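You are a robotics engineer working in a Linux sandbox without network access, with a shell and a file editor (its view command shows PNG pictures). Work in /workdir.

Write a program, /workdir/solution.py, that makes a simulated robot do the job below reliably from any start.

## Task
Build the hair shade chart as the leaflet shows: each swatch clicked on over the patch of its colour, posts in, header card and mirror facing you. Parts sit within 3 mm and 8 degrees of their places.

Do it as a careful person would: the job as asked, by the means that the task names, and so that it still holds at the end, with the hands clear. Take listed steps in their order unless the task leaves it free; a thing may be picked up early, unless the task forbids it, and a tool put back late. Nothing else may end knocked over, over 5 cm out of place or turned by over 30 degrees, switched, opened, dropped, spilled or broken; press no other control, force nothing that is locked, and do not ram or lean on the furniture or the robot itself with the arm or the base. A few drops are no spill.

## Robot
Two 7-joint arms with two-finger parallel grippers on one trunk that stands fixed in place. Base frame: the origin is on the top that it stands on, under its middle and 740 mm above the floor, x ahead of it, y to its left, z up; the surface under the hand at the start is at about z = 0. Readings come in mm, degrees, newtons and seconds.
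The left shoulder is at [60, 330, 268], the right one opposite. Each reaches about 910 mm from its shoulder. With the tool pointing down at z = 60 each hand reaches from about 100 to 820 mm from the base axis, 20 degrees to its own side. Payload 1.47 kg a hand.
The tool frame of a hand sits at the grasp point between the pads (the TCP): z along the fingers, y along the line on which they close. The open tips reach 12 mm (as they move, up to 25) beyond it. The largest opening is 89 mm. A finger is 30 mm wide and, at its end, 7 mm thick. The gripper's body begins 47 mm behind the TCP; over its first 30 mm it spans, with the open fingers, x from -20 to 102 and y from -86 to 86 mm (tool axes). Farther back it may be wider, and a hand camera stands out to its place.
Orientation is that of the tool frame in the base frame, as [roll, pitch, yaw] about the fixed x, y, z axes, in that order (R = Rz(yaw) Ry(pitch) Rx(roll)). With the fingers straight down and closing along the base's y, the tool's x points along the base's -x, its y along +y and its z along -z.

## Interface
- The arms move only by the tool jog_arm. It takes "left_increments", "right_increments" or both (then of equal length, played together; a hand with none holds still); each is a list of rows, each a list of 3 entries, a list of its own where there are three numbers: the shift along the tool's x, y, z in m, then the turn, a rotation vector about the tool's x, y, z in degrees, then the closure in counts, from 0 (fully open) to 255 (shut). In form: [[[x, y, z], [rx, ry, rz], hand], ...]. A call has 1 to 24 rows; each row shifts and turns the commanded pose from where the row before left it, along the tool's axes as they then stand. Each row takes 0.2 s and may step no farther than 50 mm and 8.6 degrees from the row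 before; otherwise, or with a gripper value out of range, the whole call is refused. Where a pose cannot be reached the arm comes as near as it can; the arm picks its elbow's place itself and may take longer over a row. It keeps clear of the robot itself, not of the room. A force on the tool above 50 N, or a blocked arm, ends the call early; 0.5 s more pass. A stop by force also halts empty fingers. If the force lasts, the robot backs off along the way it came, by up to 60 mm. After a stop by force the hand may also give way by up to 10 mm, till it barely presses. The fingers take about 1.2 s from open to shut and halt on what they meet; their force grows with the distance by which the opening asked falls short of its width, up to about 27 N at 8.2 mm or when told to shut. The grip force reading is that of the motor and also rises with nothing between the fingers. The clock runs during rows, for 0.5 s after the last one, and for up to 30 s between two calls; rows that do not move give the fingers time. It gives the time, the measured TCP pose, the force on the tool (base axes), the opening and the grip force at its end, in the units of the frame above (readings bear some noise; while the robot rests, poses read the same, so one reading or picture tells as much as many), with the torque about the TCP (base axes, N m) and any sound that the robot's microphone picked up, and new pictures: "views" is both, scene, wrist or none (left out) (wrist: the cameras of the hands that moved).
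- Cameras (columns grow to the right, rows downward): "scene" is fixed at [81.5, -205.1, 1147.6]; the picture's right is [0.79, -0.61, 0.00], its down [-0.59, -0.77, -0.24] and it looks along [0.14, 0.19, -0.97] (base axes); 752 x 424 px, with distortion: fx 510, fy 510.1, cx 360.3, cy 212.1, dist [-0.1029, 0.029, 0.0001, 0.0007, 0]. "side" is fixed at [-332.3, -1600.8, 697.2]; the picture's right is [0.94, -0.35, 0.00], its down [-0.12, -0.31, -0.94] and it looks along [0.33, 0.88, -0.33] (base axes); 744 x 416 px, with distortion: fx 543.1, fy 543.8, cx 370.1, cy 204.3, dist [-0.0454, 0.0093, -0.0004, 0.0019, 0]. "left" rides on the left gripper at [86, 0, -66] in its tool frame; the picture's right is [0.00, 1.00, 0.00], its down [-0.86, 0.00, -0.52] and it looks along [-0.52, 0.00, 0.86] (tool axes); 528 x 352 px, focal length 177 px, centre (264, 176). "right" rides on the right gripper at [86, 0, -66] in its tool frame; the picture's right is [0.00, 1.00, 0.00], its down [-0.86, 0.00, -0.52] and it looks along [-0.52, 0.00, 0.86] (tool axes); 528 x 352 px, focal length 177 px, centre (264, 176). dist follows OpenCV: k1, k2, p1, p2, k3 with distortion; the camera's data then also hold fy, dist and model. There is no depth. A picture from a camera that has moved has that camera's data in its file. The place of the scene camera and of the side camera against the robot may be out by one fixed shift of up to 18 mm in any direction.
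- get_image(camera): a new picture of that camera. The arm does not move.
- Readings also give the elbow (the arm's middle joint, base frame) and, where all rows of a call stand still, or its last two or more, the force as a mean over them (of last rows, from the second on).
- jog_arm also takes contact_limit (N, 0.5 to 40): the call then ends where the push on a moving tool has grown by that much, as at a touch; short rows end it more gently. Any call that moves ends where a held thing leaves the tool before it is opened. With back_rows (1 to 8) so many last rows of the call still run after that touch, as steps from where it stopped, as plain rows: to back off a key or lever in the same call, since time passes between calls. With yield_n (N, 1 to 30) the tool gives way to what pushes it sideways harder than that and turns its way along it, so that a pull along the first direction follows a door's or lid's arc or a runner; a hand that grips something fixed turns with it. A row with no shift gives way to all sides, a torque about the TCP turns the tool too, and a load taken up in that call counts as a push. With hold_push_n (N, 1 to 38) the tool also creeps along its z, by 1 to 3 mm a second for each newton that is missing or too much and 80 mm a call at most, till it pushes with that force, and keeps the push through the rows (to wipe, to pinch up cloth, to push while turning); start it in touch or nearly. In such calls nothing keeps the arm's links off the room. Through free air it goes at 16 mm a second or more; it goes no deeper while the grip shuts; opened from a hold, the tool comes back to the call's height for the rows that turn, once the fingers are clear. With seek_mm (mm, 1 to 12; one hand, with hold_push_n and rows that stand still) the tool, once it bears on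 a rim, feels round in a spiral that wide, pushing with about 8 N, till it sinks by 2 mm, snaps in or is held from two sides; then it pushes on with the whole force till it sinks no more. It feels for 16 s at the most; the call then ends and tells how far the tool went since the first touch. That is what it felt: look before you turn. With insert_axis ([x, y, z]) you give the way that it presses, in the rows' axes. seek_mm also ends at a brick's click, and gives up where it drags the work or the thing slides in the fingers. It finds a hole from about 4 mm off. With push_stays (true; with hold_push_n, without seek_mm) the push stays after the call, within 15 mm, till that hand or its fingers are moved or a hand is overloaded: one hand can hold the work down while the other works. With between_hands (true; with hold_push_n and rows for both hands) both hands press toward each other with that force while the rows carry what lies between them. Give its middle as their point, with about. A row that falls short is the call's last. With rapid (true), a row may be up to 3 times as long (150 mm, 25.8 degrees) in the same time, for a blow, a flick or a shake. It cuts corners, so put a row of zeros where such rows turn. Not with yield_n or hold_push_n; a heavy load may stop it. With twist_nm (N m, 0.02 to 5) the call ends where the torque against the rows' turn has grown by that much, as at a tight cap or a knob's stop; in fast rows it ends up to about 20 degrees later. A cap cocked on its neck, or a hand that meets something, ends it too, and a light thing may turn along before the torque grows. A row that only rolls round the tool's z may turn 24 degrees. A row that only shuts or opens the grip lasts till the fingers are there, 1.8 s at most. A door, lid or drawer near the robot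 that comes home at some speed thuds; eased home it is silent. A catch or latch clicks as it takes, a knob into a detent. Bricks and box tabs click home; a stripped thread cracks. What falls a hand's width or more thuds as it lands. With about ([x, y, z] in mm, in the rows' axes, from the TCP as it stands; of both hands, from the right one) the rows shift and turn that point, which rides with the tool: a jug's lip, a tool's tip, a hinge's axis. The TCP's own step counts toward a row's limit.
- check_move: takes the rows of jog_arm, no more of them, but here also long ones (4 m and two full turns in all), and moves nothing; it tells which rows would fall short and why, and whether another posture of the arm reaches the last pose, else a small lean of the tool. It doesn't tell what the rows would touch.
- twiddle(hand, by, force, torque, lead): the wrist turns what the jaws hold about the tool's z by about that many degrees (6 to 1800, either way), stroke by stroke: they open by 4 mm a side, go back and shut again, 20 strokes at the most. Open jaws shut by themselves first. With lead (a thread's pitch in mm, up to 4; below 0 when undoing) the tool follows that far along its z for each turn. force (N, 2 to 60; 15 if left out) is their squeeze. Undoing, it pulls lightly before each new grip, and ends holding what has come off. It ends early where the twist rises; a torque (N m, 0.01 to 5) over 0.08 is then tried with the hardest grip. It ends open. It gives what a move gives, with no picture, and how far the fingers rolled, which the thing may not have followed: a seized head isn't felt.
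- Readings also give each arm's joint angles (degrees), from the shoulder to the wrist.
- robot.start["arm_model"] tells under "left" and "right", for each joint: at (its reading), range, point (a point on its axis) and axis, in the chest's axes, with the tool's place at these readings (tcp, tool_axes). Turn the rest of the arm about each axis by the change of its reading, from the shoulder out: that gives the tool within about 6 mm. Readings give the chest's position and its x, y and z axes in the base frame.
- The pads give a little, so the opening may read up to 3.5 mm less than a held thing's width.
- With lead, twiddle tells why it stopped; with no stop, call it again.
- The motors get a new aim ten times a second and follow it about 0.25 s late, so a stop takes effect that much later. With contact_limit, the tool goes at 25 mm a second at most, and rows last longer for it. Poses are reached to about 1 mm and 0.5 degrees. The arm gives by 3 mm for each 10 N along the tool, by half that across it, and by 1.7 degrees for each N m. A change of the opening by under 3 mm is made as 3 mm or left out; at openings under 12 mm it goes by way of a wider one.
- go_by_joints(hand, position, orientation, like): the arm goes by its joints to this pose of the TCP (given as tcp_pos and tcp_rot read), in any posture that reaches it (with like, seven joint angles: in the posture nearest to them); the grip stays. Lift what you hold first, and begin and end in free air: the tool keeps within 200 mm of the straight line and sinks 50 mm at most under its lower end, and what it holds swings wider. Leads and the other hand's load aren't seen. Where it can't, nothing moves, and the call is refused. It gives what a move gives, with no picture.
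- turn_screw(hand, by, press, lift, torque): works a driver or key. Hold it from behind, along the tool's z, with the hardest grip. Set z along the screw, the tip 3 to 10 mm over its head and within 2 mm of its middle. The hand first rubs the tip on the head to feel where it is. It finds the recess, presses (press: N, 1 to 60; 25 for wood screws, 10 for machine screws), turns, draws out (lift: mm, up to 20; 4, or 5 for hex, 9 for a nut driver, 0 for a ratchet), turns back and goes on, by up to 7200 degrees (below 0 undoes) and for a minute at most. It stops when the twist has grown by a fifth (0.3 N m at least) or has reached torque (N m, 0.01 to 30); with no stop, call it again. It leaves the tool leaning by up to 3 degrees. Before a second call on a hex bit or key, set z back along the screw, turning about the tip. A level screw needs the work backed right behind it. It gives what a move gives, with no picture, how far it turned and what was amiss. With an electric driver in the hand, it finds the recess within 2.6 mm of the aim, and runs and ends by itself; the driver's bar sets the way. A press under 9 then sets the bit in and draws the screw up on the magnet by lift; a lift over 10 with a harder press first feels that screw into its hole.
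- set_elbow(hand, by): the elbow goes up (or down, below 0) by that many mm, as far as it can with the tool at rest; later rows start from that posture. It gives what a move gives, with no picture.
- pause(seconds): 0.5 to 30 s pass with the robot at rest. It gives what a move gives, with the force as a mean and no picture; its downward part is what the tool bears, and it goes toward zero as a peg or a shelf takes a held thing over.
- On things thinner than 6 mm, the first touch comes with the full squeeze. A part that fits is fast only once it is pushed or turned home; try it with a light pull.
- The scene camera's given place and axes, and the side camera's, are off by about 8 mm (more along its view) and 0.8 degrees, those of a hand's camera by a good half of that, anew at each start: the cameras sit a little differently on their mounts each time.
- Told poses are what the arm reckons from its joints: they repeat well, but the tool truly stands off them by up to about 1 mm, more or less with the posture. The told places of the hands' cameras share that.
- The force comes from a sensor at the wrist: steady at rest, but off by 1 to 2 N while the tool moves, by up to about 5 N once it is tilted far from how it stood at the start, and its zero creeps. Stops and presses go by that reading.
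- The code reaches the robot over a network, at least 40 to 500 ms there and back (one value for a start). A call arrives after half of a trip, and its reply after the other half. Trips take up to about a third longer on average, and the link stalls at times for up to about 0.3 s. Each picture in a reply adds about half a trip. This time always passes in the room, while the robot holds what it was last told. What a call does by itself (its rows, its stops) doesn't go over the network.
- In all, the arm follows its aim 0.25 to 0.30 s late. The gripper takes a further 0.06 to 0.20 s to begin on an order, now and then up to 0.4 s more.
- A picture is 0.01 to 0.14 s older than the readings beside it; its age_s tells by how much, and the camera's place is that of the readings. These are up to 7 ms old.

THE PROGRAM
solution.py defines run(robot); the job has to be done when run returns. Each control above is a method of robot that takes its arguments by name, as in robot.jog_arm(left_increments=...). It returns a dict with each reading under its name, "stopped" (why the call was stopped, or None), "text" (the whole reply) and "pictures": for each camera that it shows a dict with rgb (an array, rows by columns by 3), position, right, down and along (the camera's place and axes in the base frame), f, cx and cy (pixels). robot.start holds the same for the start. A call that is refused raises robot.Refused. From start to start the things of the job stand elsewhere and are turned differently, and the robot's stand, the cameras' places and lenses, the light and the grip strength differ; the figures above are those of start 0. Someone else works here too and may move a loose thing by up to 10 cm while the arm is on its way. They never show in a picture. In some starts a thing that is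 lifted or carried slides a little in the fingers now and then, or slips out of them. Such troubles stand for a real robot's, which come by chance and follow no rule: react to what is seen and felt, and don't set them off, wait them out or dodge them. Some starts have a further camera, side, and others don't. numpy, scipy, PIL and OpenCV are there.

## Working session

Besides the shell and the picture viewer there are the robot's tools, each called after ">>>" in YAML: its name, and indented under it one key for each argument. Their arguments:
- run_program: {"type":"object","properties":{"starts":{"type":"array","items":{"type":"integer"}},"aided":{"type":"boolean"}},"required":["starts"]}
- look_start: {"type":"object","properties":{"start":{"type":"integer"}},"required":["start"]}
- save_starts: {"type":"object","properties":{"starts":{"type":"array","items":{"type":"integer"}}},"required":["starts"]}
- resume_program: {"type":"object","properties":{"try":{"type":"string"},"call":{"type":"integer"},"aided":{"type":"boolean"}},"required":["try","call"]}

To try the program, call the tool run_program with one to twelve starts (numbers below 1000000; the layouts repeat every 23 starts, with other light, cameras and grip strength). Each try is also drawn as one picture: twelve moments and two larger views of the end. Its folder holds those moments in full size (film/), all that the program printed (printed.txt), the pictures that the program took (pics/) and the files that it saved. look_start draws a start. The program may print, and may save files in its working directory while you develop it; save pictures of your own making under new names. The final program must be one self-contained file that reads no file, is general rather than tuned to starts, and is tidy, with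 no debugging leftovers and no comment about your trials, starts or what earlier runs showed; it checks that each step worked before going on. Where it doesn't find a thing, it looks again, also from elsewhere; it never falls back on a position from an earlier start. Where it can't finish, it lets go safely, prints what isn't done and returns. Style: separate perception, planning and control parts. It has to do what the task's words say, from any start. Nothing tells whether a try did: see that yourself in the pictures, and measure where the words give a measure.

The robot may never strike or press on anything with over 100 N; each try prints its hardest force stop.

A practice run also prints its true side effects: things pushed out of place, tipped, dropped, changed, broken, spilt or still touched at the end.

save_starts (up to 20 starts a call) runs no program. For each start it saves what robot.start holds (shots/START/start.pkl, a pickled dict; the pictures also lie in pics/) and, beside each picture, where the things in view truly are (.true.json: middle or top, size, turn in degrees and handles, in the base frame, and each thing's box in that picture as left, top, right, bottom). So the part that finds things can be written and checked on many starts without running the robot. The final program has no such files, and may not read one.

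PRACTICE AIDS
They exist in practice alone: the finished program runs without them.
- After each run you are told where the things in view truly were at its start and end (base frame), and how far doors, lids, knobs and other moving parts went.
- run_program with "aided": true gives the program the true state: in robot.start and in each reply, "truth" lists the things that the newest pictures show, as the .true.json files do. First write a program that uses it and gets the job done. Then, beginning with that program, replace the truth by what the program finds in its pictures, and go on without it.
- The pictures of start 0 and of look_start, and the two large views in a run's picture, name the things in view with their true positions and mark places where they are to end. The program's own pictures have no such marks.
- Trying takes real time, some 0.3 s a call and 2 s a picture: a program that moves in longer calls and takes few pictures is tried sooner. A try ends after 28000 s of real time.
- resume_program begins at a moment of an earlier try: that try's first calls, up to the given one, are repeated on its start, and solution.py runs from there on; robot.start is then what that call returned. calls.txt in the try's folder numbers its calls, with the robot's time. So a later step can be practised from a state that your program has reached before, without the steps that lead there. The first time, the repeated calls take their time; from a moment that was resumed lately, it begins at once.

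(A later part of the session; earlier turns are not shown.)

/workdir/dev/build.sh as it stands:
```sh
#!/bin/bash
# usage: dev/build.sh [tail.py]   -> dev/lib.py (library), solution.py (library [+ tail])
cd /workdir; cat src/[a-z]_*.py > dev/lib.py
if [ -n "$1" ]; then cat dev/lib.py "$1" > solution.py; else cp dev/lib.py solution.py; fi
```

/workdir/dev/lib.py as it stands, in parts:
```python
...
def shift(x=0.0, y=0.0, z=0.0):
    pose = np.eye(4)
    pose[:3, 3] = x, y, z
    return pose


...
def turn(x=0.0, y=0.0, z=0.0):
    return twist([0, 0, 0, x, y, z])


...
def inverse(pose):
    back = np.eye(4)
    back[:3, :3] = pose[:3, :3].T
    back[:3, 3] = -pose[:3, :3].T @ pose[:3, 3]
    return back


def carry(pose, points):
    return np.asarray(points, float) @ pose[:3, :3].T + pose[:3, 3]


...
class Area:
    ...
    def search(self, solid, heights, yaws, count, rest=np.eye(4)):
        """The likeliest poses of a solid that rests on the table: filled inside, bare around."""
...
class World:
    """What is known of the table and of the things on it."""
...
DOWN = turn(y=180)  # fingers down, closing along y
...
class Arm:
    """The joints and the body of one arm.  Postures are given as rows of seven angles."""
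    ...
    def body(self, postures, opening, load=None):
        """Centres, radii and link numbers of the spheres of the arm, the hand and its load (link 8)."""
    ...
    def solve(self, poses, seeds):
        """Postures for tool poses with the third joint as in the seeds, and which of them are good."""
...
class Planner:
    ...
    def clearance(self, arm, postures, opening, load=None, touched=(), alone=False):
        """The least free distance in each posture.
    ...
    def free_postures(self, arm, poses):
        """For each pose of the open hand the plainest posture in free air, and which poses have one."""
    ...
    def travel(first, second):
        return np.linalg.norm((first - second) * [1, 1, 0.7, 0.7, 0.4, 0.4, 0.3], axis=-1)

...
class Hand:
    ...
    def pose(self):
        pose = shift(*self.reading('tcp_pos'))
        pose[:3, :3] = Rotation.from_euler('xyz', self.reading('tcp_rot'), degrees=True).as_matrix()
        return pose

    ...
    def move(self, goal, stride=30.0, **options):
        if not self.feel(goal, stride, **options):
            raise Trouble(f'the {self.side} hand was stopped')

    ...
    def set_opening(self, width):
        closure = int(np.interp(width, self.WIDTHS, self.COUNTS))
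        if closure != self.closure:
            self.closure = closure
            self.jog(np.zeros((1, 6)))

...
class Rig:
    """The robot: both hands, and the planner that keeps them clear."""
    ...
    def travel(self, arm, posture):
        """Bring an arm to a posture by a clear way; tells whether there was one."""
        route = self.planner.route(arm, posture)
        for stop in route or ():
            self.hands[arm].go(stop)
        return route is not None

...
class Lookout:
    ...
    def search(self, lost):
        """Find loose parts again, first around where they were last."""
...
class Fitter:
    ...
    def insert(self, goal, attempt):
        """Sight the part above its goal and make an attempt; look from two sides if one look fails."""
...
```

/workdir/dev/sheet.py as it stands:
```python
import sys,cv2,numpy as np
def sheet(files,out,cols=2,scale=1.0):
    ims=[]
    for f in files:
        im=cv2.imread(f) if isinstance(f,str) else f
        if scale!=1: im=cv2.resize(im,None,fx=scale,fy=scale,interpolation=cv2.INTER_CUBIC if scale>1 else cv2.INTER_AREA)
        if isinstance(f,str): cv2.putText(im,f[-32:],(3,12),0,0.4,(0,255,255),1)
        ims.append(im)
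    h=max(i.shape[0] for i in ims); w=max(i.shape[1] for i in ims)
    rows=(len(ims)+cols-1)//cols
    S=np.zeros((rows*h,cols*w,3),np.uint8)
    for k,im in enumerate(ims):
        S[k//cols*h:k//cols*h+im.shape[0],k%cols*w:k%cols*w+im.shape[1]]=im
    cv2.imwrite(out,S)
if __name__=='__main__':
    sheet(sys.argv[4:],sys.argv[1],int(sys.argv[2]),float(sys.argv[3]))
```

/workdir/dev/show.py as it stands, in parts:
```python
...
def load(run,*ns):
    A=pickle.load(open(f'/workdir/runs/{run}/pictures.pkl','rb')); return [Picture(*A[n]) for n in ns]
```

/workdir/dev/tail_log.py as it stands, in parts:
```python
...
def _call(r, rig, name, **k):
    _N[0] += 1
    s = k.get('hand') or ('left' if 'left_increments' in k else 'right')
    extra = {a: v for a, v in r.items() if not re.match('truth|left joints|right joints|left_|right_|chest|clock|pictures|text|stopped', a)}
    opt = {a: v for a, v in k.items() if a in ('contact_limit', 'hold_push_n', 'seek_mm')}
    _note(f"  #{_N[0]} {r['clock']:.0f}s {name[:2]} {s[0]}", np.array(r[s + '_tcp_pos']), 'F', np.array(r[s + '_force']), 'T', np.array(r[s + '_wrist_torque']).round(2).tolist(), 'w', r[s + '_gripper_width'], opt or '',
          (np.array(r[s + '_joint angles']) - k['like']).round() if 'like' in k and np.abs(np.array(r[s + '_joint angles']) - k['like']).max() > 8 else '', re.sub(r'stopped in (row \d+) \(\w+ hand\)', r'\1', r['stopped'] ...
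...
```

```bash
cd /workdir && cat dev/fake.py; sed -n 415,470p runs/019_start13/log.txt | cut -c1-260
```

```text
"""kinematic stand-in for the robot: returns the start pictures, moves exactly"""
import sys,pickle; sys.path.insert(0,'dev')
import numpy as np
from scipy.spatial.transform import Rotation
class Fake:
    class Refused(Exception): pass
    def __init__(s,n,lib):
        s.start=pickle.load(open(f'shots/{n}/start.pkl','rb')); s.d=dict(s.start); s.L=lib; s.arms={k:lib.Arm(k,s.start) for k in('left','right')}; s.n=0
    def put(s,k,q):
        T=s.arms[k].tool(np.array([q]))[0]; s.d=dict(s.d); s.n+=1
        s.d.update({k+'_joint angles':list(q),k+'_tcp_pos':T[:3,3],k+'_tcp_rot':Rotation.from_matrix(T[:3,:3]).as_euler('xyz',degrees=True)}); return s.d
    def go_by_joints(s,hand,position,orientation,like): return s.put(hand,like)
    def jog_arm(s,**kw):
        for k,a in s.arms.items():
            if k+'_increments' in kw:
                q=np.array([s.d[k+'_joint angles']]); T=a.tool(q)[0]
                for r in kw[k+'_increments']: T=T@s.L.twist(np.r_[np.array(r[0])*1000,r[1]])
                s.put(k,a.solve(T[None],q)[0][0])
        return s.d
    def get_image(s,camera):
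        T=s.arms[camera].tool(np.array([s.d[camera+'_joint angles']]))[0]@s.L.CAMERA_MOUNT; p=dict(s.start['pictures'][camera])
        p.update(position=T[:3,3],right=T[:3,0],down=T[:3,1],along=T[:3,2]); return {'pictures':{camera:p}}
REFUSED it found no way there; nothing moved [ 279.4 -203.2  630. ] (array([ 23.1, -40.1,   1.8,  90. ,   3.8, 100.1,  -3.5]), array([ 26.6, -40. ,   0.9,  90. ,   1.9, 100. ,  -1.8]), array([56.2, 55. , 53.7, 52.4, 51.2, 50. , 48.7]))
REFUSED it found no way there; nothing moved [ 279.6 -203.1  630. ] (array([ 23.1, -40.1,   1.8,  90. ,   3.8, 100.1,  -3.5]), array([ 30., -40.,   0.,  90.,   0., 100.,   0.]), array([56.2, 53.7, 51.2, 48.7, 46.3, 44. , 41.7]))
REFUSED it found no way there; nothing moved [ 279.4 -203.2  630. ] (array([ 23.1, -40.1,   1.8,  90. ,   3.8, 100.1,  -3.5]), array([ 26.6, -40. ,   0.9,  90. ,   1.9, 100. ,  -1.8]), array([56.2, 55. , 53.7, 52.4, 51.2, 50. , 48.7]))
REFUSED it found no way there; nothing moved [ 279.6 -203.1  630. ] (array([ 23.1, -40.1,   1.8,  90. ,   3.8, 100.1,  -3.5]), array([ 30., -40.,   0.,  90.,   0., 100.,   0.]), array([56.2, 53.7, 51.2, 48.7, 46.3, 44. , 41.7]))
  #309 622s jo r [ 279.5 -202.6  629.8] F [0.5 0.8 1.9] T [-0.13, 0.17, -0.04] w 23.9    
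  #310 623s go l [ 167.4 -334.8  146.7] F [-0.7  0.4 -0.4] T [-0.03, -0.07, 0.03] w 32.0    
  #311 picture 85 left [ 244.1 -269.5  189.5]
     fit [-0.9 -0.4  0.   0.   0.   0.3] 0.93
     fit [-1.6  0.4  0.   0.   0.   4.9] 0.61
  #312 624s jo l [ 167.3 -334.1  146.7] F [-0.9  0.2 -0.6] T [-0.01, -0.1, 0.03] w 32.0    
  #313 627s jo l [ 167.5 -334.   112.5] F [-0.9  0.8 -0.2] T [-0.09, -0.1, 0.06] w 32.0 {'contact_limit': 5.0}   {'left hand out of reach, approached as far as the arm can': "row 2 (row 2: the arm would meet the robot's body; short by 6.0 mm and 0.0 degrees)"}
TROUBLE the left hand was stopped
TROUBLE the post slipped out
TROUBLE the post slipped out
  #314 628s jo l [ 168.2 -334.2  149.5] F [-0.9  0.6 -0.4] T [-0.06, -0.11, 0.05] w 32.0    {'left hand out of reach, approached as far as the arm can': 'row 2 (row 2: the arm would meet the other arm; short by 24.0 mm and 0.0 degrees)'}
SEARCH ['post']
  #315 630s jo l [ 168.5 -334.2  149. ] F [ 0.7  0.5 -0.5] T [-0.07, -0.14, 0.01] w 88.4    
REFUSED it found no way there; nothing moved [ 279.6 -203.1  630. ] (array([ 23.1, -40.1,   1.8,  90. ,   3.8, 100.1,  -3.6]), array([ 30., -40.,   0.,  90.,   0., 100.,   0.]), array([56.2, 53.7, 51.2, 48.7, 46.3, 44. , 41.7]))
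REFUSED it found no way there; nothing moved [ 279.4 -203.2  630. ] (array([ 23.1, -40.1,   1.8,  90. ,   3.8, 100.1,  -3.6]), array([ 26.6, -40. ,   0.9,  90. ,   1.9, 100. ,  -1.8]), array([56.2, 55. , 53.7, 52.4, 51.2, 50. , 48.7]))
REFUSED it found no way there; nothing moved [ 279.6 -203.1  630. ] (array([ 23.1, -40.1,   1.8,  90. ,   3.8, 100.1,  -3.6]), array([ 30., -40.,   0.,  90.,   0., 100.,   0.]), array([56.2, 53.7, 51.2, 48.7, 46.3, 44. , 41.7]))
REFUSED it found no way there; nothing moved [ 279.4 -203.2  630. ] (array([ 23.1, -40.1,   1.8,  90. ,   3.8, 100.1,  -3.6]), array([ 26.6, -40. ,   0.9,  90. ,   1.9, 100. ,  -1.8]), array([56.2, 55. , 53.7, 52.4, 51.2, 50. , 48.7]))
REFUSED it found no way there; nothing moved [ 279.6 -203.1  630. ] (array([ 23.1, -40.1,   1.8,  90. ,   3.8, 100.1,  -3.6]), array([ 30., -40.,   0.,  90.,   0., 100.,   0.]), array([56.2, 53.7, 51.2, 48.7, 46.3, 44. , 41.7]))
  #316 632s jo r [ 279.5 -202.6  629.8] F [0.6 0.8 1.8] T [-0.13, 0.17, -0.04] w 23.9    
  #317 634s go l [ 213.  -308.5  210.7] F [-0.8  0.5 -0.2] T [-0.03, -0.1, 0.04] w 88.4    
  #318 picture 86 left [ 303.6 -253.6  240.3]
  #319 636s jo r [ 279.6 -202.6  629.7] F [0.6 0.7 2. ] T [-0.12, 0.18, -0.04] w 88.9    
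  #320 638s go l [401.4 133.9 395.4] F [-0.1  0.4 -0.4] T [-0.02, 0.0, 0.01] w 88.4    
  #321 641s go r [ 164.1 -392.4  209.8] F [-0.1  0.4  1.2] T [-0.09, 0.0, 0.0] w 88.9    
  #322 picture 87 right [ 163.7 -495.2  235.9]
  #323 643s go r [ 213.3 -364.5  210.8] F [-0.8 -0.4  0.5] T [0.05, -0.15, -0.05] w 88.9    
  #324 picture 88 right [ 301.2 -416.3  236.7]
parts [('post', '[ 163.  -337.9    0. ] h40.6 t0.0')]
PLAN post [ 163.  -337.9    0. ] h40.6 t0.0 left grip 10  cost 10.6 = g1.6 p7.4 q0.0 -> [437.1 -21.8   6. ] h-89.9 t0.0
  #325 646s go r [ 279.6 -202.4  630.5] F [0.4 1.4 1.4] T [-0.16, 0.13, -0.09] w 88.9    
  #326 648s jo l [401.4 134.  395.4] F [ 0.   0.6 -0.4] T [-0.05, 0.02, 0.01] w 32.5    
  #327 649s go r [ 279.6 -202.7  630.5] F [0.8 0.9 1.7] T [-0.15, 0.19, -0.05] w 88.9    
REFUSED it found no way there; nothing moved [ 166.1 -335.3  147. ] (array([ 29.6, -15. ,   0.1, 105. ,   0.1,  90. ,  -0.2]), array([ 77.1,  39.3,   0. ,  77. ,  15.8,  57.5, 109.9]), array([195.6, 184.2, 125.2,  80.8,  74.4,  89.2,   5.2]))
  #328 651s go l [ 367.3 -132.5  300.1] F [-0.5  0.8 -0.3] T [-0.09, -0.05, 0.02] w 32.5    
REFUSED it found no way there; nothing moved [ 166.1 -335.3  147. ] (array([50.9, 12.3,  2.8, 90.8,  7.3, 73.8, 55.2]), array([ 77.1,  39.3,   0. ,  77. ,  15.8,  57.5, 109.9]), array([81. , 73. , 75.1, 83.9, 90.2, 44.8,  5.2]))
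  #329 653s go l [ 284.3 -249.6  230.1] F [-0.5  0.9 -0.3] T [-0.09, -0.05, 0.05] w 32.5    
REFUSED it found no way there; nothing moved [ 166.1 -335.3  147. ] (array([63.3, 25.8,  2.2, 84. , 11.3, 65.6, 82.6]), array([ 77.1,  39.3,   0. ,  77. ,  15.8,  57.5, 109.9]), array([84.4, 92.5, 90.6, 67.4, 45.1, 24.5,  5.2]))
  #330 659s jo l [ 177.2 -330.   153.8] F [-0.8  0.6 -0.3] T [-0.06, -0.08, 0.05] w 32.5    
  #331 660s jo l [ 167.9 -334.1  147.5] F [-0.9  0.8 -0.3] T [-0.1, -0.1, 0.07] w 32.5    
  #332 picture 89 left [ 243. -267.  190.]
     fit [ 0.6  0.3  0.   0.   0.  -0.9] 0.94
     fit [ 1.3 -0.4  0.   0.   0.   5.1] 0.73
  #333 661s jo l [ 167.9 -334.   147.4] F [-0.7  0.8 -0.2] T [-0.07, -0.08, 0.07] w 32.5    
  #334 664s jo l [ 168.2 -333.6  113.2] F [-0.5  0.7 -0.4] T [-0.08, -0.04, 0.07] w 32.5 {'contact_limit': 5.0}   {'left hand out of reach, approached as far as the arm can': "row 2 (row 2: the arm would meet the robot's body; short by 5.0 mm and 0.0 degrees)"
TROUBLE the left hand was stopped
TROUBLE the post slipped out
TROUBLE the post slipped out
  #335 665s jo l [ 168.3 -333.6  113. ] F [-1.   0.5 -0.4] T [-0.04, -0.11, 0.06] w 32.5    
  #336 666s jo l [ 168.1 -334.1  145.6] F [-0.8  0.5 -0.4] T [-0.06, -0.07, 0.06] w 32.5    {'left hand out of reach, approached as far as the arm can': 'row 2 (row 2: the arm would meet the other arm; short by 7.0 mm and 0.0 degrees)'}
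SEARCH ['post']
  #337 668s jo l [ 168.2 -334.2  145.5] F [ 0.1  0.7 -0.7] T [-0.08, -0.07, 0.04] w 88.9    
  #338 669s go r [ 279.4 -202.5  630.4] F [0.9 0.6 1.8] T [-0.11, 0.23, -0.02] w 88.9    
```

```bash
cd /workdir
sed -i "s/|stopped', a)}/|stopped|head', a)}/" dev/tail_log.py
cat > dev/tail_x.py <<'EOF'

import pickle
def run(robot):
    world = World(); rig = Rig(robot, world)
    world.outline = np.array([(-200,-800),(900,-800),(900,800),(-200,800)], float); world.walls = world.table_sides = ConvexHull(world.outline*2).equations
    world.floor = 0
    L, R = rig.planner.arms
    for hand in rig.hands.values():
        hand.move(shift(z=max(0, 330 - hand.pose[2, 3])) @ hand.pose); hand.set_opening(36)
    rng = np.random.default_rng(0); data = []
    for arm, idle, parks in ((L, R, [(-130, -15), (-50, -40)]), (R, L, [(60, -15)])):
        hand = rig.hands[arm]
        for j1, j2 in parks:
            rig.travel(arm, np.array([0, -15, 0, 105, 0, 90, 0.]))
            print(rig.travel(idle, np.array([j1 * (1 if idle is R else -idle.sense*-1), j2, 0, 105 if j2 == -15 else 90, 0, 90, 0.])), idle.posture)
            n = 0
            for _ in range(600):
                az = rng.uniform(-20, 110); out = np.array([np.cos(np.radians(az)), np.sin(np.radians(az)), 0])
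                z = rng.choice([20, 85]); yaw = rng.uniform(0, 360); lean = rng.choice([0, 15, -15, 28, -28, 40, -40])
                start = shift(*(R.foot + 260 * out + [0, 0, 160])) @ turn(z=yaw) @ turn(y=lean) @ DOWN
                q, ok = rig.planner.free_postures(arm, start[None])
                if not ok[0] or rig.planner.clearance(arm, q, 36)[0] < 25: continue
                try:
                    if not rig.travel(arm, q[0]): continue
                except Trouble: continue
                Rm = hand.pose[:3, :3]
                rows = [[(Rm.T @ [0, 0, (z - 160) / 1000]).tolist(), [0, 0, 0], hand.closure]] + [[(Rm.T @ (-out * 0.01)).tolist(), [0, 0, 0], hand.closure]] * 22
                r = robot.check_move(**{arm.side + '_increments': rows})
                data.append(dict(side=arm.side, q=arm.posture, idle=idle.posture, pose=hand.pose, out=out, z=z, yaw=yaw, lean=lean, text=r['text']))
                n += 1
                if n >= 50: break
    pickle.dump(data, open('data.pkl', 'wb'))
    print(len(data), data[0]['text'][:600])
EOF
dev/build.sh dev/tail_x.py
```

```text
(no output)
```

>>> run_program:
  starts: [0]

```text
start 0: the program crashed; ended at 432 s after 235 calls; force stops 1, the hardest at 61 N; side effects: none; picture: runs/020_start0/film.png
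truly, at the start (base frame, mm): grooved post middle [225.0, -215.0, 52.0], turned -11.0 degrees; grooved post middle [461.0, -350.0, 52.0], turned -124.0 degrees; header card middle [465.0, 310.0, 47.0], turned -90.0 degrees; small mirror middle [589.0, -289.0, 47.0], turned 21.0 degrees; black hair swatch middle [472.0, -456.0, 9.0], turned -130.0 degrees; brown hair swatch middle [329.0, 352.0, 9.0], turned -166.0 degrees; gold hair swatch middle [441.0, -236.0, 9.0], turned 128.0 degrees; silver hair swatch middle [88.0, 68.0, 9.0], turned -16.0 degrees; purple hair swatch middle [266.0, -268.0, 9.0], turned 89.0 degrees; red hair swatch middle [70.0, 209.0, 9.0], turned 39.0 degrees; orange hair swatch middle [377.0, 209.0, 9.0], turned -136.0 degrees; pink hair swatch middle [300.0, -369.0, 9.0], turned 99.0 degrees; leaflet middle [652.0, 20.0, 133.0], turned -93.0 degrees; sealed tint gloves carton middle [680.0, -550.0, 45.0], turned -82.0 degrees
truly, at the end (base frame, mm): grooved post middle [225.0, -215.0, 52.0], turned -11.0 degrees; grooved post middle [461.0, -350.0, 52.0], turned -124.0 degrees; header card middle [465.0, 310.0, 47.0], turned -90.0 degrees; small mirror middle [589.0, -289.0, 47.0], turned 21.0 degrees; black hair swatch middle [472.0, -456.0, 9.0], turned -130.0 degrees; brown hair swatch middle [329.0, 352.0, 9.0], turned -166.0 degrees; gold hair swatch middle [441.0, -236.0, 9.0], turned 128.0 degrees; silver hair swatch middle [88.0, 68.0, 9.0], turned -16.0 degrees; purple hair swatch middle [266.0, -268.0, 9.0], turned 89.0 degrees; red hair swatch middle [70.0, 209.0, 9.0], turned 39.0 degrees; orange hair swatch middle [377.0, 209.0, 9.0], turned -136.0 degrees; pink hair swatch middle [300.0, -369.0, 9.0], turned 99.0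 degrees
True [-125.9  -15.1   -3.4  105.1   -0.8   90.     1. ]
True [-48.5 -40.   -0.3  90.1  -1.   89.9   1. ]
Traceback (most recent call last):
  File "solution.py", line 1762, in run
    print(rig.travel(idle, np.array([j1 * (1 if idle is R else -idle.sense*-1), j2, 0, 105 if j2 == -15 else 90, 0, 90, 0.])), idle.posture)
          ~~~~~~~~~~^^^^^^^^^^^^^^^^^^^^^^^^^^^^^^^^^^^^^^^^^^^^^^^^^^^^^^^^^^^^^^^^^^^^^^^^^^^^^^^^^^^^^^^^^^^^^^^^^^^^^^^^^
  File "solution.py", line 1287, in travel
    self.hands[arm].go(stop)
    ~~~~~~~~~~~~~~~~~~^^^^^^
  File "solution.py", line 1207, in go
    if self.go_by_joints(posture):
       ~~~~~~~~~~~~~~~~~^^^^^^^^^
  File "solution.py", line 1201, in go_by_joints
    raise Trouble(f'the {self.side} arm was stopped on its way')
<run_path>.Trouble: the left arm was stopped on its way
```

```bash
cd /workdir && python - <<'EOF'
s=open('dev/tail_x.py').read()
s=s.replace("(R, L, [(60, -15)])","(R, L, [(0, -15)])").replace("np.array([j1 * (1 if idle is R else -idle.sense*-1), j2","np.array([j1, j2")
s=s.replace("                n += 1\n","                n += 1; pickle.dump(data, open('data.pkl', 'wb'))\n")
open('dev/tail_x.py','w').write(s)
EOF
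dev/build.sh dev/tail_x.py
```

```text
(no output)
```

>>> run_program:
  starts: [0]

```text
start 0: the program ran to its end; ended at 605 s after 335 calls; force stops 0; side effects: none; picture: runs/021_start0/film.png
truly, at the start (base frame, mm): grooved post middle [225.0, -215.0, 52.0], turned -11.0 degrees; grooved post middle [461.0, -350.0, 52.0], turned -124.0 degrees; header card middle [465.0, 310.0, 47.0], turned -90.0 degrees; small mirror middle [589.0, -289.0, 47.0], turned 21.0 degrees; black hair swatch middle [472.0, -456.0, 9.0], turned -130.0 degrees; brown hair swatch middle [329.0, 352.0, 9.0], turned -166.0 degrees; gold hair swatch middle [441.0, -236.0, 9.0], turned 128.0 degrees; silver hair swatch middle [88.0, 68.0, 9.0], turned -16.0 degrees; purple hair swatch middle [266.0, -268.0, 9.0], turned 89.0 degrees; red hair swatch middle [70.0, 209.0, 9.0], turned 39.0 degrees; orange hair swatch middle [377.0, 209.0, 9.0], turned -136.0 degrees; pink hair swatch middle [300.0, -369.0, 9.0], turned 99.0 degrees; leaflet middle [652.0, 20.0, 133.0], turned -93.0 degrees; sealed tint gloves carton middle [680.0, -550.0, 45.0], turned -82.0 degrees
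truly, at the end (base frame, mm): grooved post middle [225.0, -215.0, 52.0], turned -11.0 degrees; grooved post middle [461.0, -350.0, 52.0], turned -124.0 degrees; header card middle [465.0, 310.0, 47.0], turned -90.0 degrees; small mirror middle [589.0, -289.0, 47.0], turned 21.0 degrees; black hair swatch middle [472.0, -456.0, 9.0], turned -130.0 degrees; brown hair swatch middle [329.0, 352.0, 9.0], turned -166.0 degrees; gold hair swatch middle [441.0, -236.0, 9.0], turned 128.0 degrees; silver hair swatch middle [88.0, 68.0, 9.0], turned -16.0 degrees; purple hair swatch middle [266.0, -268.0, 9.0], turned 89.0 degrees; red hair swatch middle [70.0, 209.0, 9.0], turned 39.0 degrees; orange hair swatch middle [377.0, 209.0, 9.0], turned -136.0 degrees; pink hair swatch middle [300.0, -369.0, 9.0], turned 99.0 degrees; leaflet middle [652.0, 20.0, 133.0], turned -93.0 degrees
True [-125.7  -15.1   -3.7  105.1   -0.7   90.     0.7]
True [-48.6 -39.9  -0.2  89.7  -1.   90.2   1. ]
True [ 3.000e-01 -1.510e+01 -4.000e-01  1.051e+02  1.000e-01  9.000e+01
  1.000e-01]
150 left hand would fall short: row 17, 18, 19, 20, 21, 22, 23 (row 17: the arm would meet the robot's body; short by 6.0 mm and 0.0 degrees; no clear posture reaches the last pose from here)
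```

```bash
cd /workdir && dev/build.sh && cat > dev/t_self.py <<'EOF'
from tlib import *
from collections import Counter
D=pickle.load(open('/workdir/runs/021_start0/data.pkl','rb'))
st=pickle.load(open('/workdir/shots/0/start.pkl','rb')); A={s:Arm(s,st) for s in('left','right')}
rows=[]
for d in D:
    m=re.search(r'\(row (\d+): ([^;]*); short by ([\d.]+) mm and ([\d.]+)',d['text'])
    if not m: continue
    k,why,short=int(m[1]),m[2],float(m[3])
    if k==1: continue
    arm=A[d['side']]; idle=A['left' if d['side']=='right' else 'right']
    T=shift(*(-d['out']*((k-1)*10-short)+[0,0,d['z']-160]))@d['pose']
    q,ok=arm.solve(T[None],d['q'][None])
    c,r,l=arm.body(q,36); c=c[0]
    R=A['right']; qR=d['idle'] if arm is not R else q[0]
    c2,r2,l2=R.body(qR[None],36); c2=c2[0]
    a=l>=5; b=l2<=(3 if arm is not R else 2)
    G=cdist(c[a],c2[b])-r[a][:,None]-r2[b]
    i,j=np.unravel_index(G.argmin(),G.shape)
    rows.append((d['side'],why[14:],round(d['idle'][0]),l[a][i],carry(inverse(T),c[a][i]).round(),r[a][i],l2[b][j],round(c2[b][j][2]),round(G.min()),ok[0],d['z'],d['lean'],round(np.linalg.norm(T[:2,3]-R.foot[:2])),T,q[0],qR))
pickle.dump(rows,open('/tmp/self.pkl','wb'))
if __name__=='__main__':
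  print(Counter((r[0],r[1]) for r in rows))
  G={}
  for r in rows:
    if 'meet' in r[1]: G.setdefault((r[0],r[1],int(r[3]),tuple(r[4].tolist()) if r[3]==7 else '',float(r[5]),int(r[6])),[]).append(r[8])
  for k in sorted(G,key=str): print(k,sorted(G[k]))
EOF
cd dev && python t_self.py
```

```text
Counter({('left', "meet the robot's body"): 50, ('left', 'meet the other arm'): 47, ('right', "meet the robot's body"): 37, ('right', 'its end (1 is at the shoulder)'): 8, ('right', ' end (1 is at the shoulder)'): 5, ('left', 'its end (1 is at the shoulder)'): 1})
('left', "meet the robot's body", 6, '', 45.0, 1) [21]
('left', "meet the robot's body", 6, '', 45.0, 2) [-5, 6, 7, 14, 14, 15, 23, 24]
('left', "meet the robot's body", 7, (-0.0, 61.0, -52.0), 12.0, 0) [11, 15]
('left', "meet the robot's body", 7, (-15.0, -19.0, 24.0), 1.0, 0) [-11, 34]
('left', "meet the robot's body", 7, (-15.0, -24.0, 24.0), 1.0, 0) [4, 11, 16, 35]
('left', "meet the robot's body", 7, (-15.0, 19.0, 24.0), 1.0, 0) [4, 35]
('left', "meet the robot's body", 7, (-15.0, 24.0, 24.0), 1.0, 0) [3, 20]
('left', "meet the robot's body", 7, (-42.0, -0.0, -99.0), 26.0, 0) [5, 14, 18]
('left', "meet the robot's body", 7, (-42.0, -0.0, -99.0), 26.0, 2) [13, 18, 18, 22]
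('left', "meet the robot's body", 7, (0.0, -61.0, -52.0), 12.0, 0) [9, 10, 11, 14, 18, 19, 28, 30, 31]
('left', "meet the robot's body", 7, (15.0, -24.0, 24.0), 1.0, 0) [-4, -2, 5]
('left', "meet the robot's body", 7, (15.0, 24.0, 24.0), 1.0, 0) [1, 11]
('left', "meet the robot's body", 7, (93.0, 0.0, -78.0), 26.0, 0) [0, 0, 2, 4, 5, 5, 5]
('left', "meet the robot's body", 7, (93.0, 0.0, -78.0), 26.0, 2) [28]
('left', 'meet the other arm', 6, '', 42.0, 0) [18]
('left', 'meet the other arm', 6, '', 42.0, 2) [11, 12, 14, 20]
('left', 'meet the other arm', 6, '', 45.0, 1) [7, 17, 19]
('left', 'meet the other arm', 6, '', 45.0, 2) [-4, 2, 4, 7, 9, 10, 10, 10, 10, 11, 11, 12, 12, 12, 12, 12, 13, 13, 14, 15, 18, 21, 24, 25, 26, 31]
('left', 'meet the other arm', 7, (-0.0, -61.0, -52.0), 12.0, 0) [14]
('left', 'meet the other arm', 7, (-0.0, 61.0, -52.0), 12.0, 0) [16]
('left', 'meet the other arm', 7, (-42.0, -0.0, -99.0), 26.0, 0) [11, 15]
('left', 'meet the other arm', 7, (-42.0, -0.0, -99.0), 26.0, 2) [14]
('left', 'meet the other arm', 7, (93.0, -0.0, -78.0), 26.0, 2) [6]
('left', 'meet the other arm', 7, (93.0, 0.0, -78.0), 26.0, 0) [-1, 5, 6, 8, 10, 11, 11]
('right', "meet the robot's body", 5, '', 42.0, 1) [-17, -17, -13, 0, 0, 3, 7, 7, 8, 24, 25, 26, 27]
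('right', "meet the robot's body", 5, '', 42.0, 2) [15]
('right', "meet the robot's body", 6, '', 45.0, 1) [9, 9, 22]
('right', "meet the robot's body", 7, (-0.0, -54.0, -44.0), 12.0, 0) [34]
('right', "meet the robot's body", 7, (-0.0, -61.0, -52.0), 12.0, 0) [12, 20, 23]
('right', "meet the robot's body", 7, (-0.0, 61.0, -52.0), 12.0, 0) [11, 21, 30, 31]
('right', "meet the robot's body", 7, (-15.0, 24.0, 24.0), 1.0, 0) [6, 11, 23, 27, 27, 30]
('right', "meet the robot's body", 7, (-42.0, -0.0, -99.0), 26.0, 0) [32]
('right', "meet the robot's body", 7, (93.0, -0.0, -78.0), 26.0, 0) [9, 10, 12, 24, 28]
```

```bash
cd /workdir/dev && cat > t_self2.py <<'EOF'
from tlib import *
rows=[r for r in pickle.load(open('/tmp/self.pkl','rb')) if 'meet' in r[1]]
st=pickle.load(open('/workdir/shots/0/start.pkl','rb')); A={s:Arm(s,st) for s in('left','right')}
R=A['right']
# overlay all hand spheres at the boundary in (radius, z) and (x,y): the empty region is the keep-out
import matplotlib; matplotlib.use('Agg')
EOF
python - <<'EOF'
import sys; sys.path.insert(0,'/workdir/dev')
from tlib import *
rows=[r for r in pickle.load(open('/tmp/self.pkl','rb')) if 'meet' in r[1]]
st=pickle.load(open('/workdir/shots/0/start.pkl','rb')); A={s:Arm(s,st) for s in('left','right')}
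R=A['right']
for r in sorted(rows,key=lambda r:(r[1],r[5],r[0],r[8])):
    if r[6]!=0: continue
    T=r[13]; p=carry(T,r[4])-R.foot
    print(r[0][0],r[1][9:14],r[4].astype(int),'gap',r[8],'az',round(np.degrees(np.arctan2(p[1],p[0]))),'rad',round(np.hypot(*p[:2])-r[5]),'z',round(p[2]),'lean',r[11],'tcp rad',r[12],'z',r[10]) if r[3]==7 else None
EOF
```

```text
l other [  0 -61 -52] gap 14 az 47 rad 64 z 135 lean -15 tcp rad 134 z 85
l other [  0  61 -52] gap 16 az 52 rad 66 z 135 lean -15 tcp rad 140 z 85
l other [ 93   0 -78] gap -1 az 84 rad 49 z 132 lean 28 tcp rad 120 z 20
l other [ 93   0 -78] gap 5 az 64 rad 54 z 198 lean 28 tcp rad 125 z 85
l other [ 93   0 -78] gap 6 az 73 rad 55 z 185 lean 15 tcp rad 145 z 85
l other [ 93   0 -78] gap 8 az 32 rad 57 z 184 lean 15 tcp rad 153 z 85
l other [ 93   0 -78] gap 10 az 55 rad 59 z 198 lean 28 tcp rad 116 z 85
l other [ 93   0 -78] gap 11 az 96 rad 60 z 136 lean -15 tcp rad 180 z 85
l other [-42   0 -99] gap 11 az 54 rad 59 z 192 lean -15 tcp rad 100 z 85
l other [ 93   0 -78] gap 11 az 26 rad 60 z 185 lean 15 tcp rad 134 z 85
l other [-42   0 -99] gap 15 az 68 rad 63 z 191 lean -15 tcp rad 102 z 85
l robot [-15 -19  24] gap -11 az 84 rad 52 z 6 lean -28 tcp rad 80 z 20
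l robot [ 15 -24  24] gap -4 az 59 rad 59 z 11 lean 40 tcp rad 95 z 20
l robot [ 15 -24  24] gap -2 az 68 rad 61 z 11 lean 40 tcp rad 96 z 20
l robot [15 24 24] gap 1 az 51 rad 64 z 12 lean 40 tcp rad 100 z 20
l robot [-15  24  24] gap 3 az 35 rad 66 z 12 lean -40 tcp rad 103 z 20
l robot [-15 -24  24] gap 4 az 36 rad 67 z 12 lean -40 tcp rad 102 z 20
l robot [-15  19  24] gap 4 az 14 rad 67 z 6 lean -28 tcp rad 93 z 20
l robot [ 15 -24  24] gap 5 az 54 rad 68 z 11 lean 40 tcp rad 104 z 20
l robot [-15 -24  24] gap 11 az -1 rad 74 z 11 lean -40 tcp rad 110 z 20
l robot [15 24 24] gap 11 az 27 rad 75 z 6 lean 28 tcp rad 110 z 20
l robot [-15 -24  24] gap 16 az -9 rad 80 z 6 lean -28 tcp rad 114 z 20
l robot [-15  24  24] gap 20 az 76 rad 69 z 77 lean -40 tcp rad 106 z 85
l robot [-15 -19  24] gap 34 az 30 rad 82 z 71 lean -28 tcp rad 106 z 85
l robot [-15  19  24] gap 35 az 21 rad 84 z 77 lean -40 tcp rad 113 z 85
l robot [-15 -24  24] gap 35 az 15 rad 84 z 76 lean -40 tcp rad 117 z 85
r robot [-15  24  24] gap 6 az 38 rad 69 z 12 lean -40 tcp rad 106 z 20
r robot [-15  24  24] gap 11 az 39 rad 74 z 12 lean -40 tcp rad 109 z 20
r robot [-15  24  24] gap 23 az 44 rad 86 z 12 lean -40 tcp rad 119 z 20
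r robot [-15  24  24] gap 27 az 61 rad 75 z 71 lean -28 tcp rad 109 z 85
r robot [-15  24  24] gap 27 az 28 rad 90 z 11 lean -40 tcp rad 122 z 20
r robot [-15  24  24] gap 30 az 47 rad 79 z 77 lean -40 tcp rad 115 z 85
l robot [  0 -61 -52] gap 9 az 56 rad 60 z 132 lean -28 tcp rad 137 z 85
l robot [  0 -61 -52] gap 10 az 65 rad 60 z 131 lean 28 tcp rad 128 z 85
l robot [  0 -61 -52] gap 11 az 48 rad 61 z 125 lean -40 tcp rad 142 z 85
l robot [  0  61 -52] gap 11 az 58 rad 61 z 137 lean 0 tcp rad 134 z 85
l robot [  0 -61 -52] gap 14 az 53 rad 64 z 135 lean 15 tcp rad 115 z 85
l robot [  0  61 -52] gap 15 az 92 rad 64 z 72 lean 0 tcp rad 129 z 20
l robot [  0 -61 -52] gap 18 az 72 rad 67 z 66 lean 28 tcp rad 144 z 20
l robot [  0 -61 -52] gap 19 az 21 rad 69 z 131 lean 28 tcp rad 124 z 85
l robot [  0 -61 -52] gap 28 az 41 rad 78 z 60 lean 40 tcp rad 130 z 20
l robot [  0 -61 -52] gap 30 az 15 rad 80 z 60 lean -40 tcp rad 158 z 20
l robot [  0 -61 -52] gap 31 az 25 rad 79 z 71 lean 0 tcp rad 134 z 20
r robot [  0  61 -52] gap 11 az 63 rad 61 z 125 lean -40 tcp rad 124 z 85
r robot [  0 -61 -52] gap 12 az 85 rad 62 z 131 lean -28 tcp rad 116 z 85
r robot [  0 -61 -52] gap 20 az 10 rad 70 z 131 lean -28 tcp rad 138 z 85
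r robot [  0  61 -52] gap 21 az -30 rad 71 z 130 lean -28 tcp rad 129 z 85
r robot [  0 -61 -52] gap 23 az 59 rad 73 z 60 lean -40 tcp rad 141 z 20
r robot [  0  61 -52] gap 30 az 12 rad 80 z 60 lean 40 tcp rad 153 z 20
r robot [  0  61 -52] gap 31 az 22 rad 80 z 60 lean 40 tcp rad 151 z 20
r robot [  0 -54 -44] gap 34 az 58 rad 83 z 118 lean -40 tcp rad 117 z 85
l robot [ 93   0 -78] gap 0 az 59 rad 50 z 140 lean 40 tcp rad 97 z 20
l robot [ 93   0 -78] gap 0 az 69 rad 50 z 140 lean 40 tcp rad 96 z 20
l robot [ 93   0 -78] gap 2 az 59 rad 52 z 140 lean 40 tcp rad 99 z 20
l robot [ 93   0 -78] gap 4 az 37 rad 54 z 139 lean 40 tcp rad 101 z 20
l robot [ 93   0 -78] gap 5 az 104 rad 54 z 184 lean 15 tcp rad 106 z 85
l robot [ 93   0 -78] gap 5 az 44 rad 55 z 132 lean 28 tcp rad 112 z 20
l robot [-42   0 -99] gap 5 az 66 rad 55 z 126 lean -15 tcp rad 96 z 20
l robot [ 93   0 -78] gap 5 az 48 rad 55 z 132 lean 28 tcp rad 115 z 20
l robot [-42   0 -99] gap 14 az 35 rad 63 z 119 lean 0 tcp rad 115 z 20
l robot [-42   0 -99] gap 18 az 29 rad 66 z 191 lean -15 tcp rad 106 z 85
r robot [ 93   0 -78] gap 9 az 7 rad 59 z 133 lean 28 tcp rad 130 z 20
r robot [ 93   0 -78] gap 10 az 32 rad 59 z 198 lean 28 tcp rad 120 z 85
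r robot [ 93   0 -78] gap 12 az 60 rad 61 z 184 lean 15 tcp rad 144 z 85
r robot [ 93   0 -78] gap 24 az 41 rad 74 z 205 lean 40 tcp rad 118 z 85
r robot [ 93   0 -78] gap 28 az 45 rad 78 z 204 lean 40 tcp rad 111 z 85
r robot [-42   0 -99] gap 32 az 24 rad 80 z 191 lean -15 tcp rad 120 z 85
```

```bash
cd /workdir && cat dev/t_plan.py; for s in 5 7 9; do grep -B3 -A3 -m2 "no clear way" runs/019_start$s/log.txt | cut -c1-130 | grep -v "^--" | head -16; echo; done
```

```text
from tlib import *
import lib
from fake import Fake
names='black brown gold silver purple red orange pink'.split()
def setup(s):
    f=Fake(s,lib); w=World(); rig=Rig(f,w)
    P=[rig.picture(f.start['pictures']['scene'])]+[rig.picture(f.start['pictures'][h.side],h) for h in rig.hands.values()]
    for p in P: w.widen(p)
    T=truth(s); D=dict(T)
    for n,pose in T:
        solid={'post':POST,'mirror':MIRROR,'card':CARD,'leaflet':LEAFLET,'carton':Solid(Piece(block(150,120,(0,90))))}.get(n,SWATCH)
        w.things.append(Thing(n,solid,pose))
    w.things.append(Thing('rack',RACK,D['card']@shift(z=-4)))
    a=Area(w,P,w.things,8)
    yaw=-135 if s in (2,5) else -90
    sc,b=a.search(BOARD,[10],[yaw],1)[0]
    w.board=Thing('board',BOARD,b); w.things.append(w.board); w.floor=0
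    return f,w,rig
if __name__=='__main__':
  for s in map(int,sys.argv[1:]) if sys.argv[1:] else range(23):
    f,w,rig=setup(s); b=w.board.pose; t=time.time()
    by=lambda n:[t for t in w.things if t.name==n]
    jobs=[(by(n)[0],[b@shift(*p,BOARD_TOP)]) for n,p in zip(names,PEGS) if by(n)]
    jobs+=[(t,[b@shift(*p,SOCKET_FLOOR)@turn(z=a) for a in (0,180)]) for t,p in zip(by('post'),POST_SOCKETS)]
    jobs+=[(by('card')[0],[b@shift(0,100,30)]),(by('mirror')[0],[b@shift(*MIRROR_SOCKET,SOCKET_FLOOR)])]
    out=[]
    for part,goals in jobs:
        for leg in range(3):
            tr=Errand(rig.planner,part).plan(goals)
            if tr is None: out.append(f'{part.name}:NONE{part.pose[:2,3].round()}/{heading(part.pose):.0f}'); break
            done=any(tr.goal is g for g in goals)
            if tr.cost>14 or not done or leg: out.append(f'{part.name}{"" if done else ">"+str(tr.goal[:2,3].round())}:{"" if tr.grip.width else "DRAG"}{tr.arm.side[0]}{tr.cost:.0f}(g{tr.grip.cost:.0f} p{tr.pick.cost:.0f} q{tr.place.cost:.0f})')
            part.pose=tr.goal
            if done: break
        part.pose=goals[0]
    print(s,len(jobs),' '.join(out),f'{time.time()-t:.1f}s')
  #202 452s jo l [-26.5  91.7 630.2] F [0.6 0.1 0.1] T [-0.01, 0.08, -0.05] w 41.6    
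  #203 453s go r [ 279.7 -203.6  630. ] F [0.  0.  0.3] T [0.01, 0.02, -0.03] w 34.5    
  #204 454s go r [ 279.7 -203.6  630. ] F [-0.2  0.4  0.2] T [-0.03, -0.01, -0.06] w 34.5    
TROUBLE there is no clear way for the left arm
SEARCH ['swatch for patch 8']
  #205 457s jo r [ 279.7 -203.6  630. ] F [-0.1  0.1  0.5] T [0.0, 0.02, -0.03] w 88.8    
  #206 459s go r [ 134.2 -126.5  209.6] F [-0.2  0.   0.6] T [0.02, -0.03, 0.01] w 88.8    
  #208 462s jo l [-26.5  91.7 630.1] F [0.7 0.2 0.2] T [-0.01, 0.08, -0.05] w 88.4    
  #209 465s go r [ 259.  -215.4  401.9] F [0.  0.2 0.7] T [-0.03, 0.03, 0.0] w 88.8    
  #210 468s go r [ 259.1 -215.2  401.7] F [ 0.  -0.1  0.4] T [0.02, 0.03, 0.0] w 88.8    
TROUBLE there is no clear way for the left arm
  #211 470s go r [ 280.  -202.8  630.3] F [0.  0.2 0.2] T [-0.02, 0.01, -0.04] w 88.8    
  #212 471s go r [ 280.1 -203.   629.7] F [-0.2  0.1  0.3] T [0.0, -0.01, -0.03] w 88.8    
TROUBLE there is no clear way for the left arm

  #25 picture 12 left [ 349.6 -300.2  420.7]
  #26 44s go r [ 280.2 -457.2  629.6] F [0.3 0.2 0.1] T [0.0, 0.05, -0.04] w 88.7    
  #27 44s go r [ 280.4 -456.8  629.6] F [0.2 0.2 0.2] T [0.0, 0.04, -0.04] w 88.7    
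TROUBLE there is no clear way for the left arm
  #28 46s go r [ 146.7 -568.4  630. ] F [-0.1  0.2  0.1] T [0.0, 0.0, -0.01] w 88.7    
  #29 47s go r [ 147.1 -568.1  630.1] F [0.1 0.2 0. ] T [0.0, 0.0, -0.02] w 88.7    
TROUBLE there is no clear way for the left arm
  #30 49s go r [ 310.4 -373.6  629.7] F [ 0.6  0.5 -0.2] T [-0.03, 0.04, -0.03] w 88.7    
  #31 50s go l [ 165.3 -240.5  336.2] F [0.1 0.4 0. ] T [-0.05, 0.04, -0.03] w 88.7    
  #32 picture 13 left [ 199.4 -300.2  420.6]

  #168 350s jo r [230.5 239.7 147.3] F [-0.2 -0.3  0.3] T [0.02, -0.02, 0.0] w 0.0    
  #169 351s go l [223.5 135.7 630.2] F [0.4 0.1 0.2] T [0.0, 0.09, 0.0] w 88.3    
  #170 352s go l [223.5 135.7 630.2] F [0.8 0.2 0.2] T [-0.02, 0.13, -0.03] w 88.3    
TROUBLE there is no clear way for the right arm
SEARCH ['swatch for patch 6']
  #171 355s jo r [230.7 239.6 147.1] F [-0.2 -0.4  0.4] T [0.03, -0.02, 0.0] w 89.0    
  #172 356s go l [279.8 204.4 630. ] F [0.9 0.  0.1] T [-0.02, 0.15, -0.02] w 88.3    
  #173 357s go l [279.6 203.9 629.9] F [ 0.7 -0.2  0.1] T [0.01, 0.13, 0.0] w 88.3    
TROUBLE there is no clear way for the right arm
  #174 360s go r [ 401.1 -133.   395.5] F [-0.3 -0.5  0.7] T [0.05, -0.05, -0.01] w 89.0    
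  #175 362s go l [264.1 271.6 209.4] F [ 0.3 -0.3  0.7] T [0.06, -0.02, -0.03] w 88.3    
  #176 picture 48 left [355.6 217.9 240.2]
```

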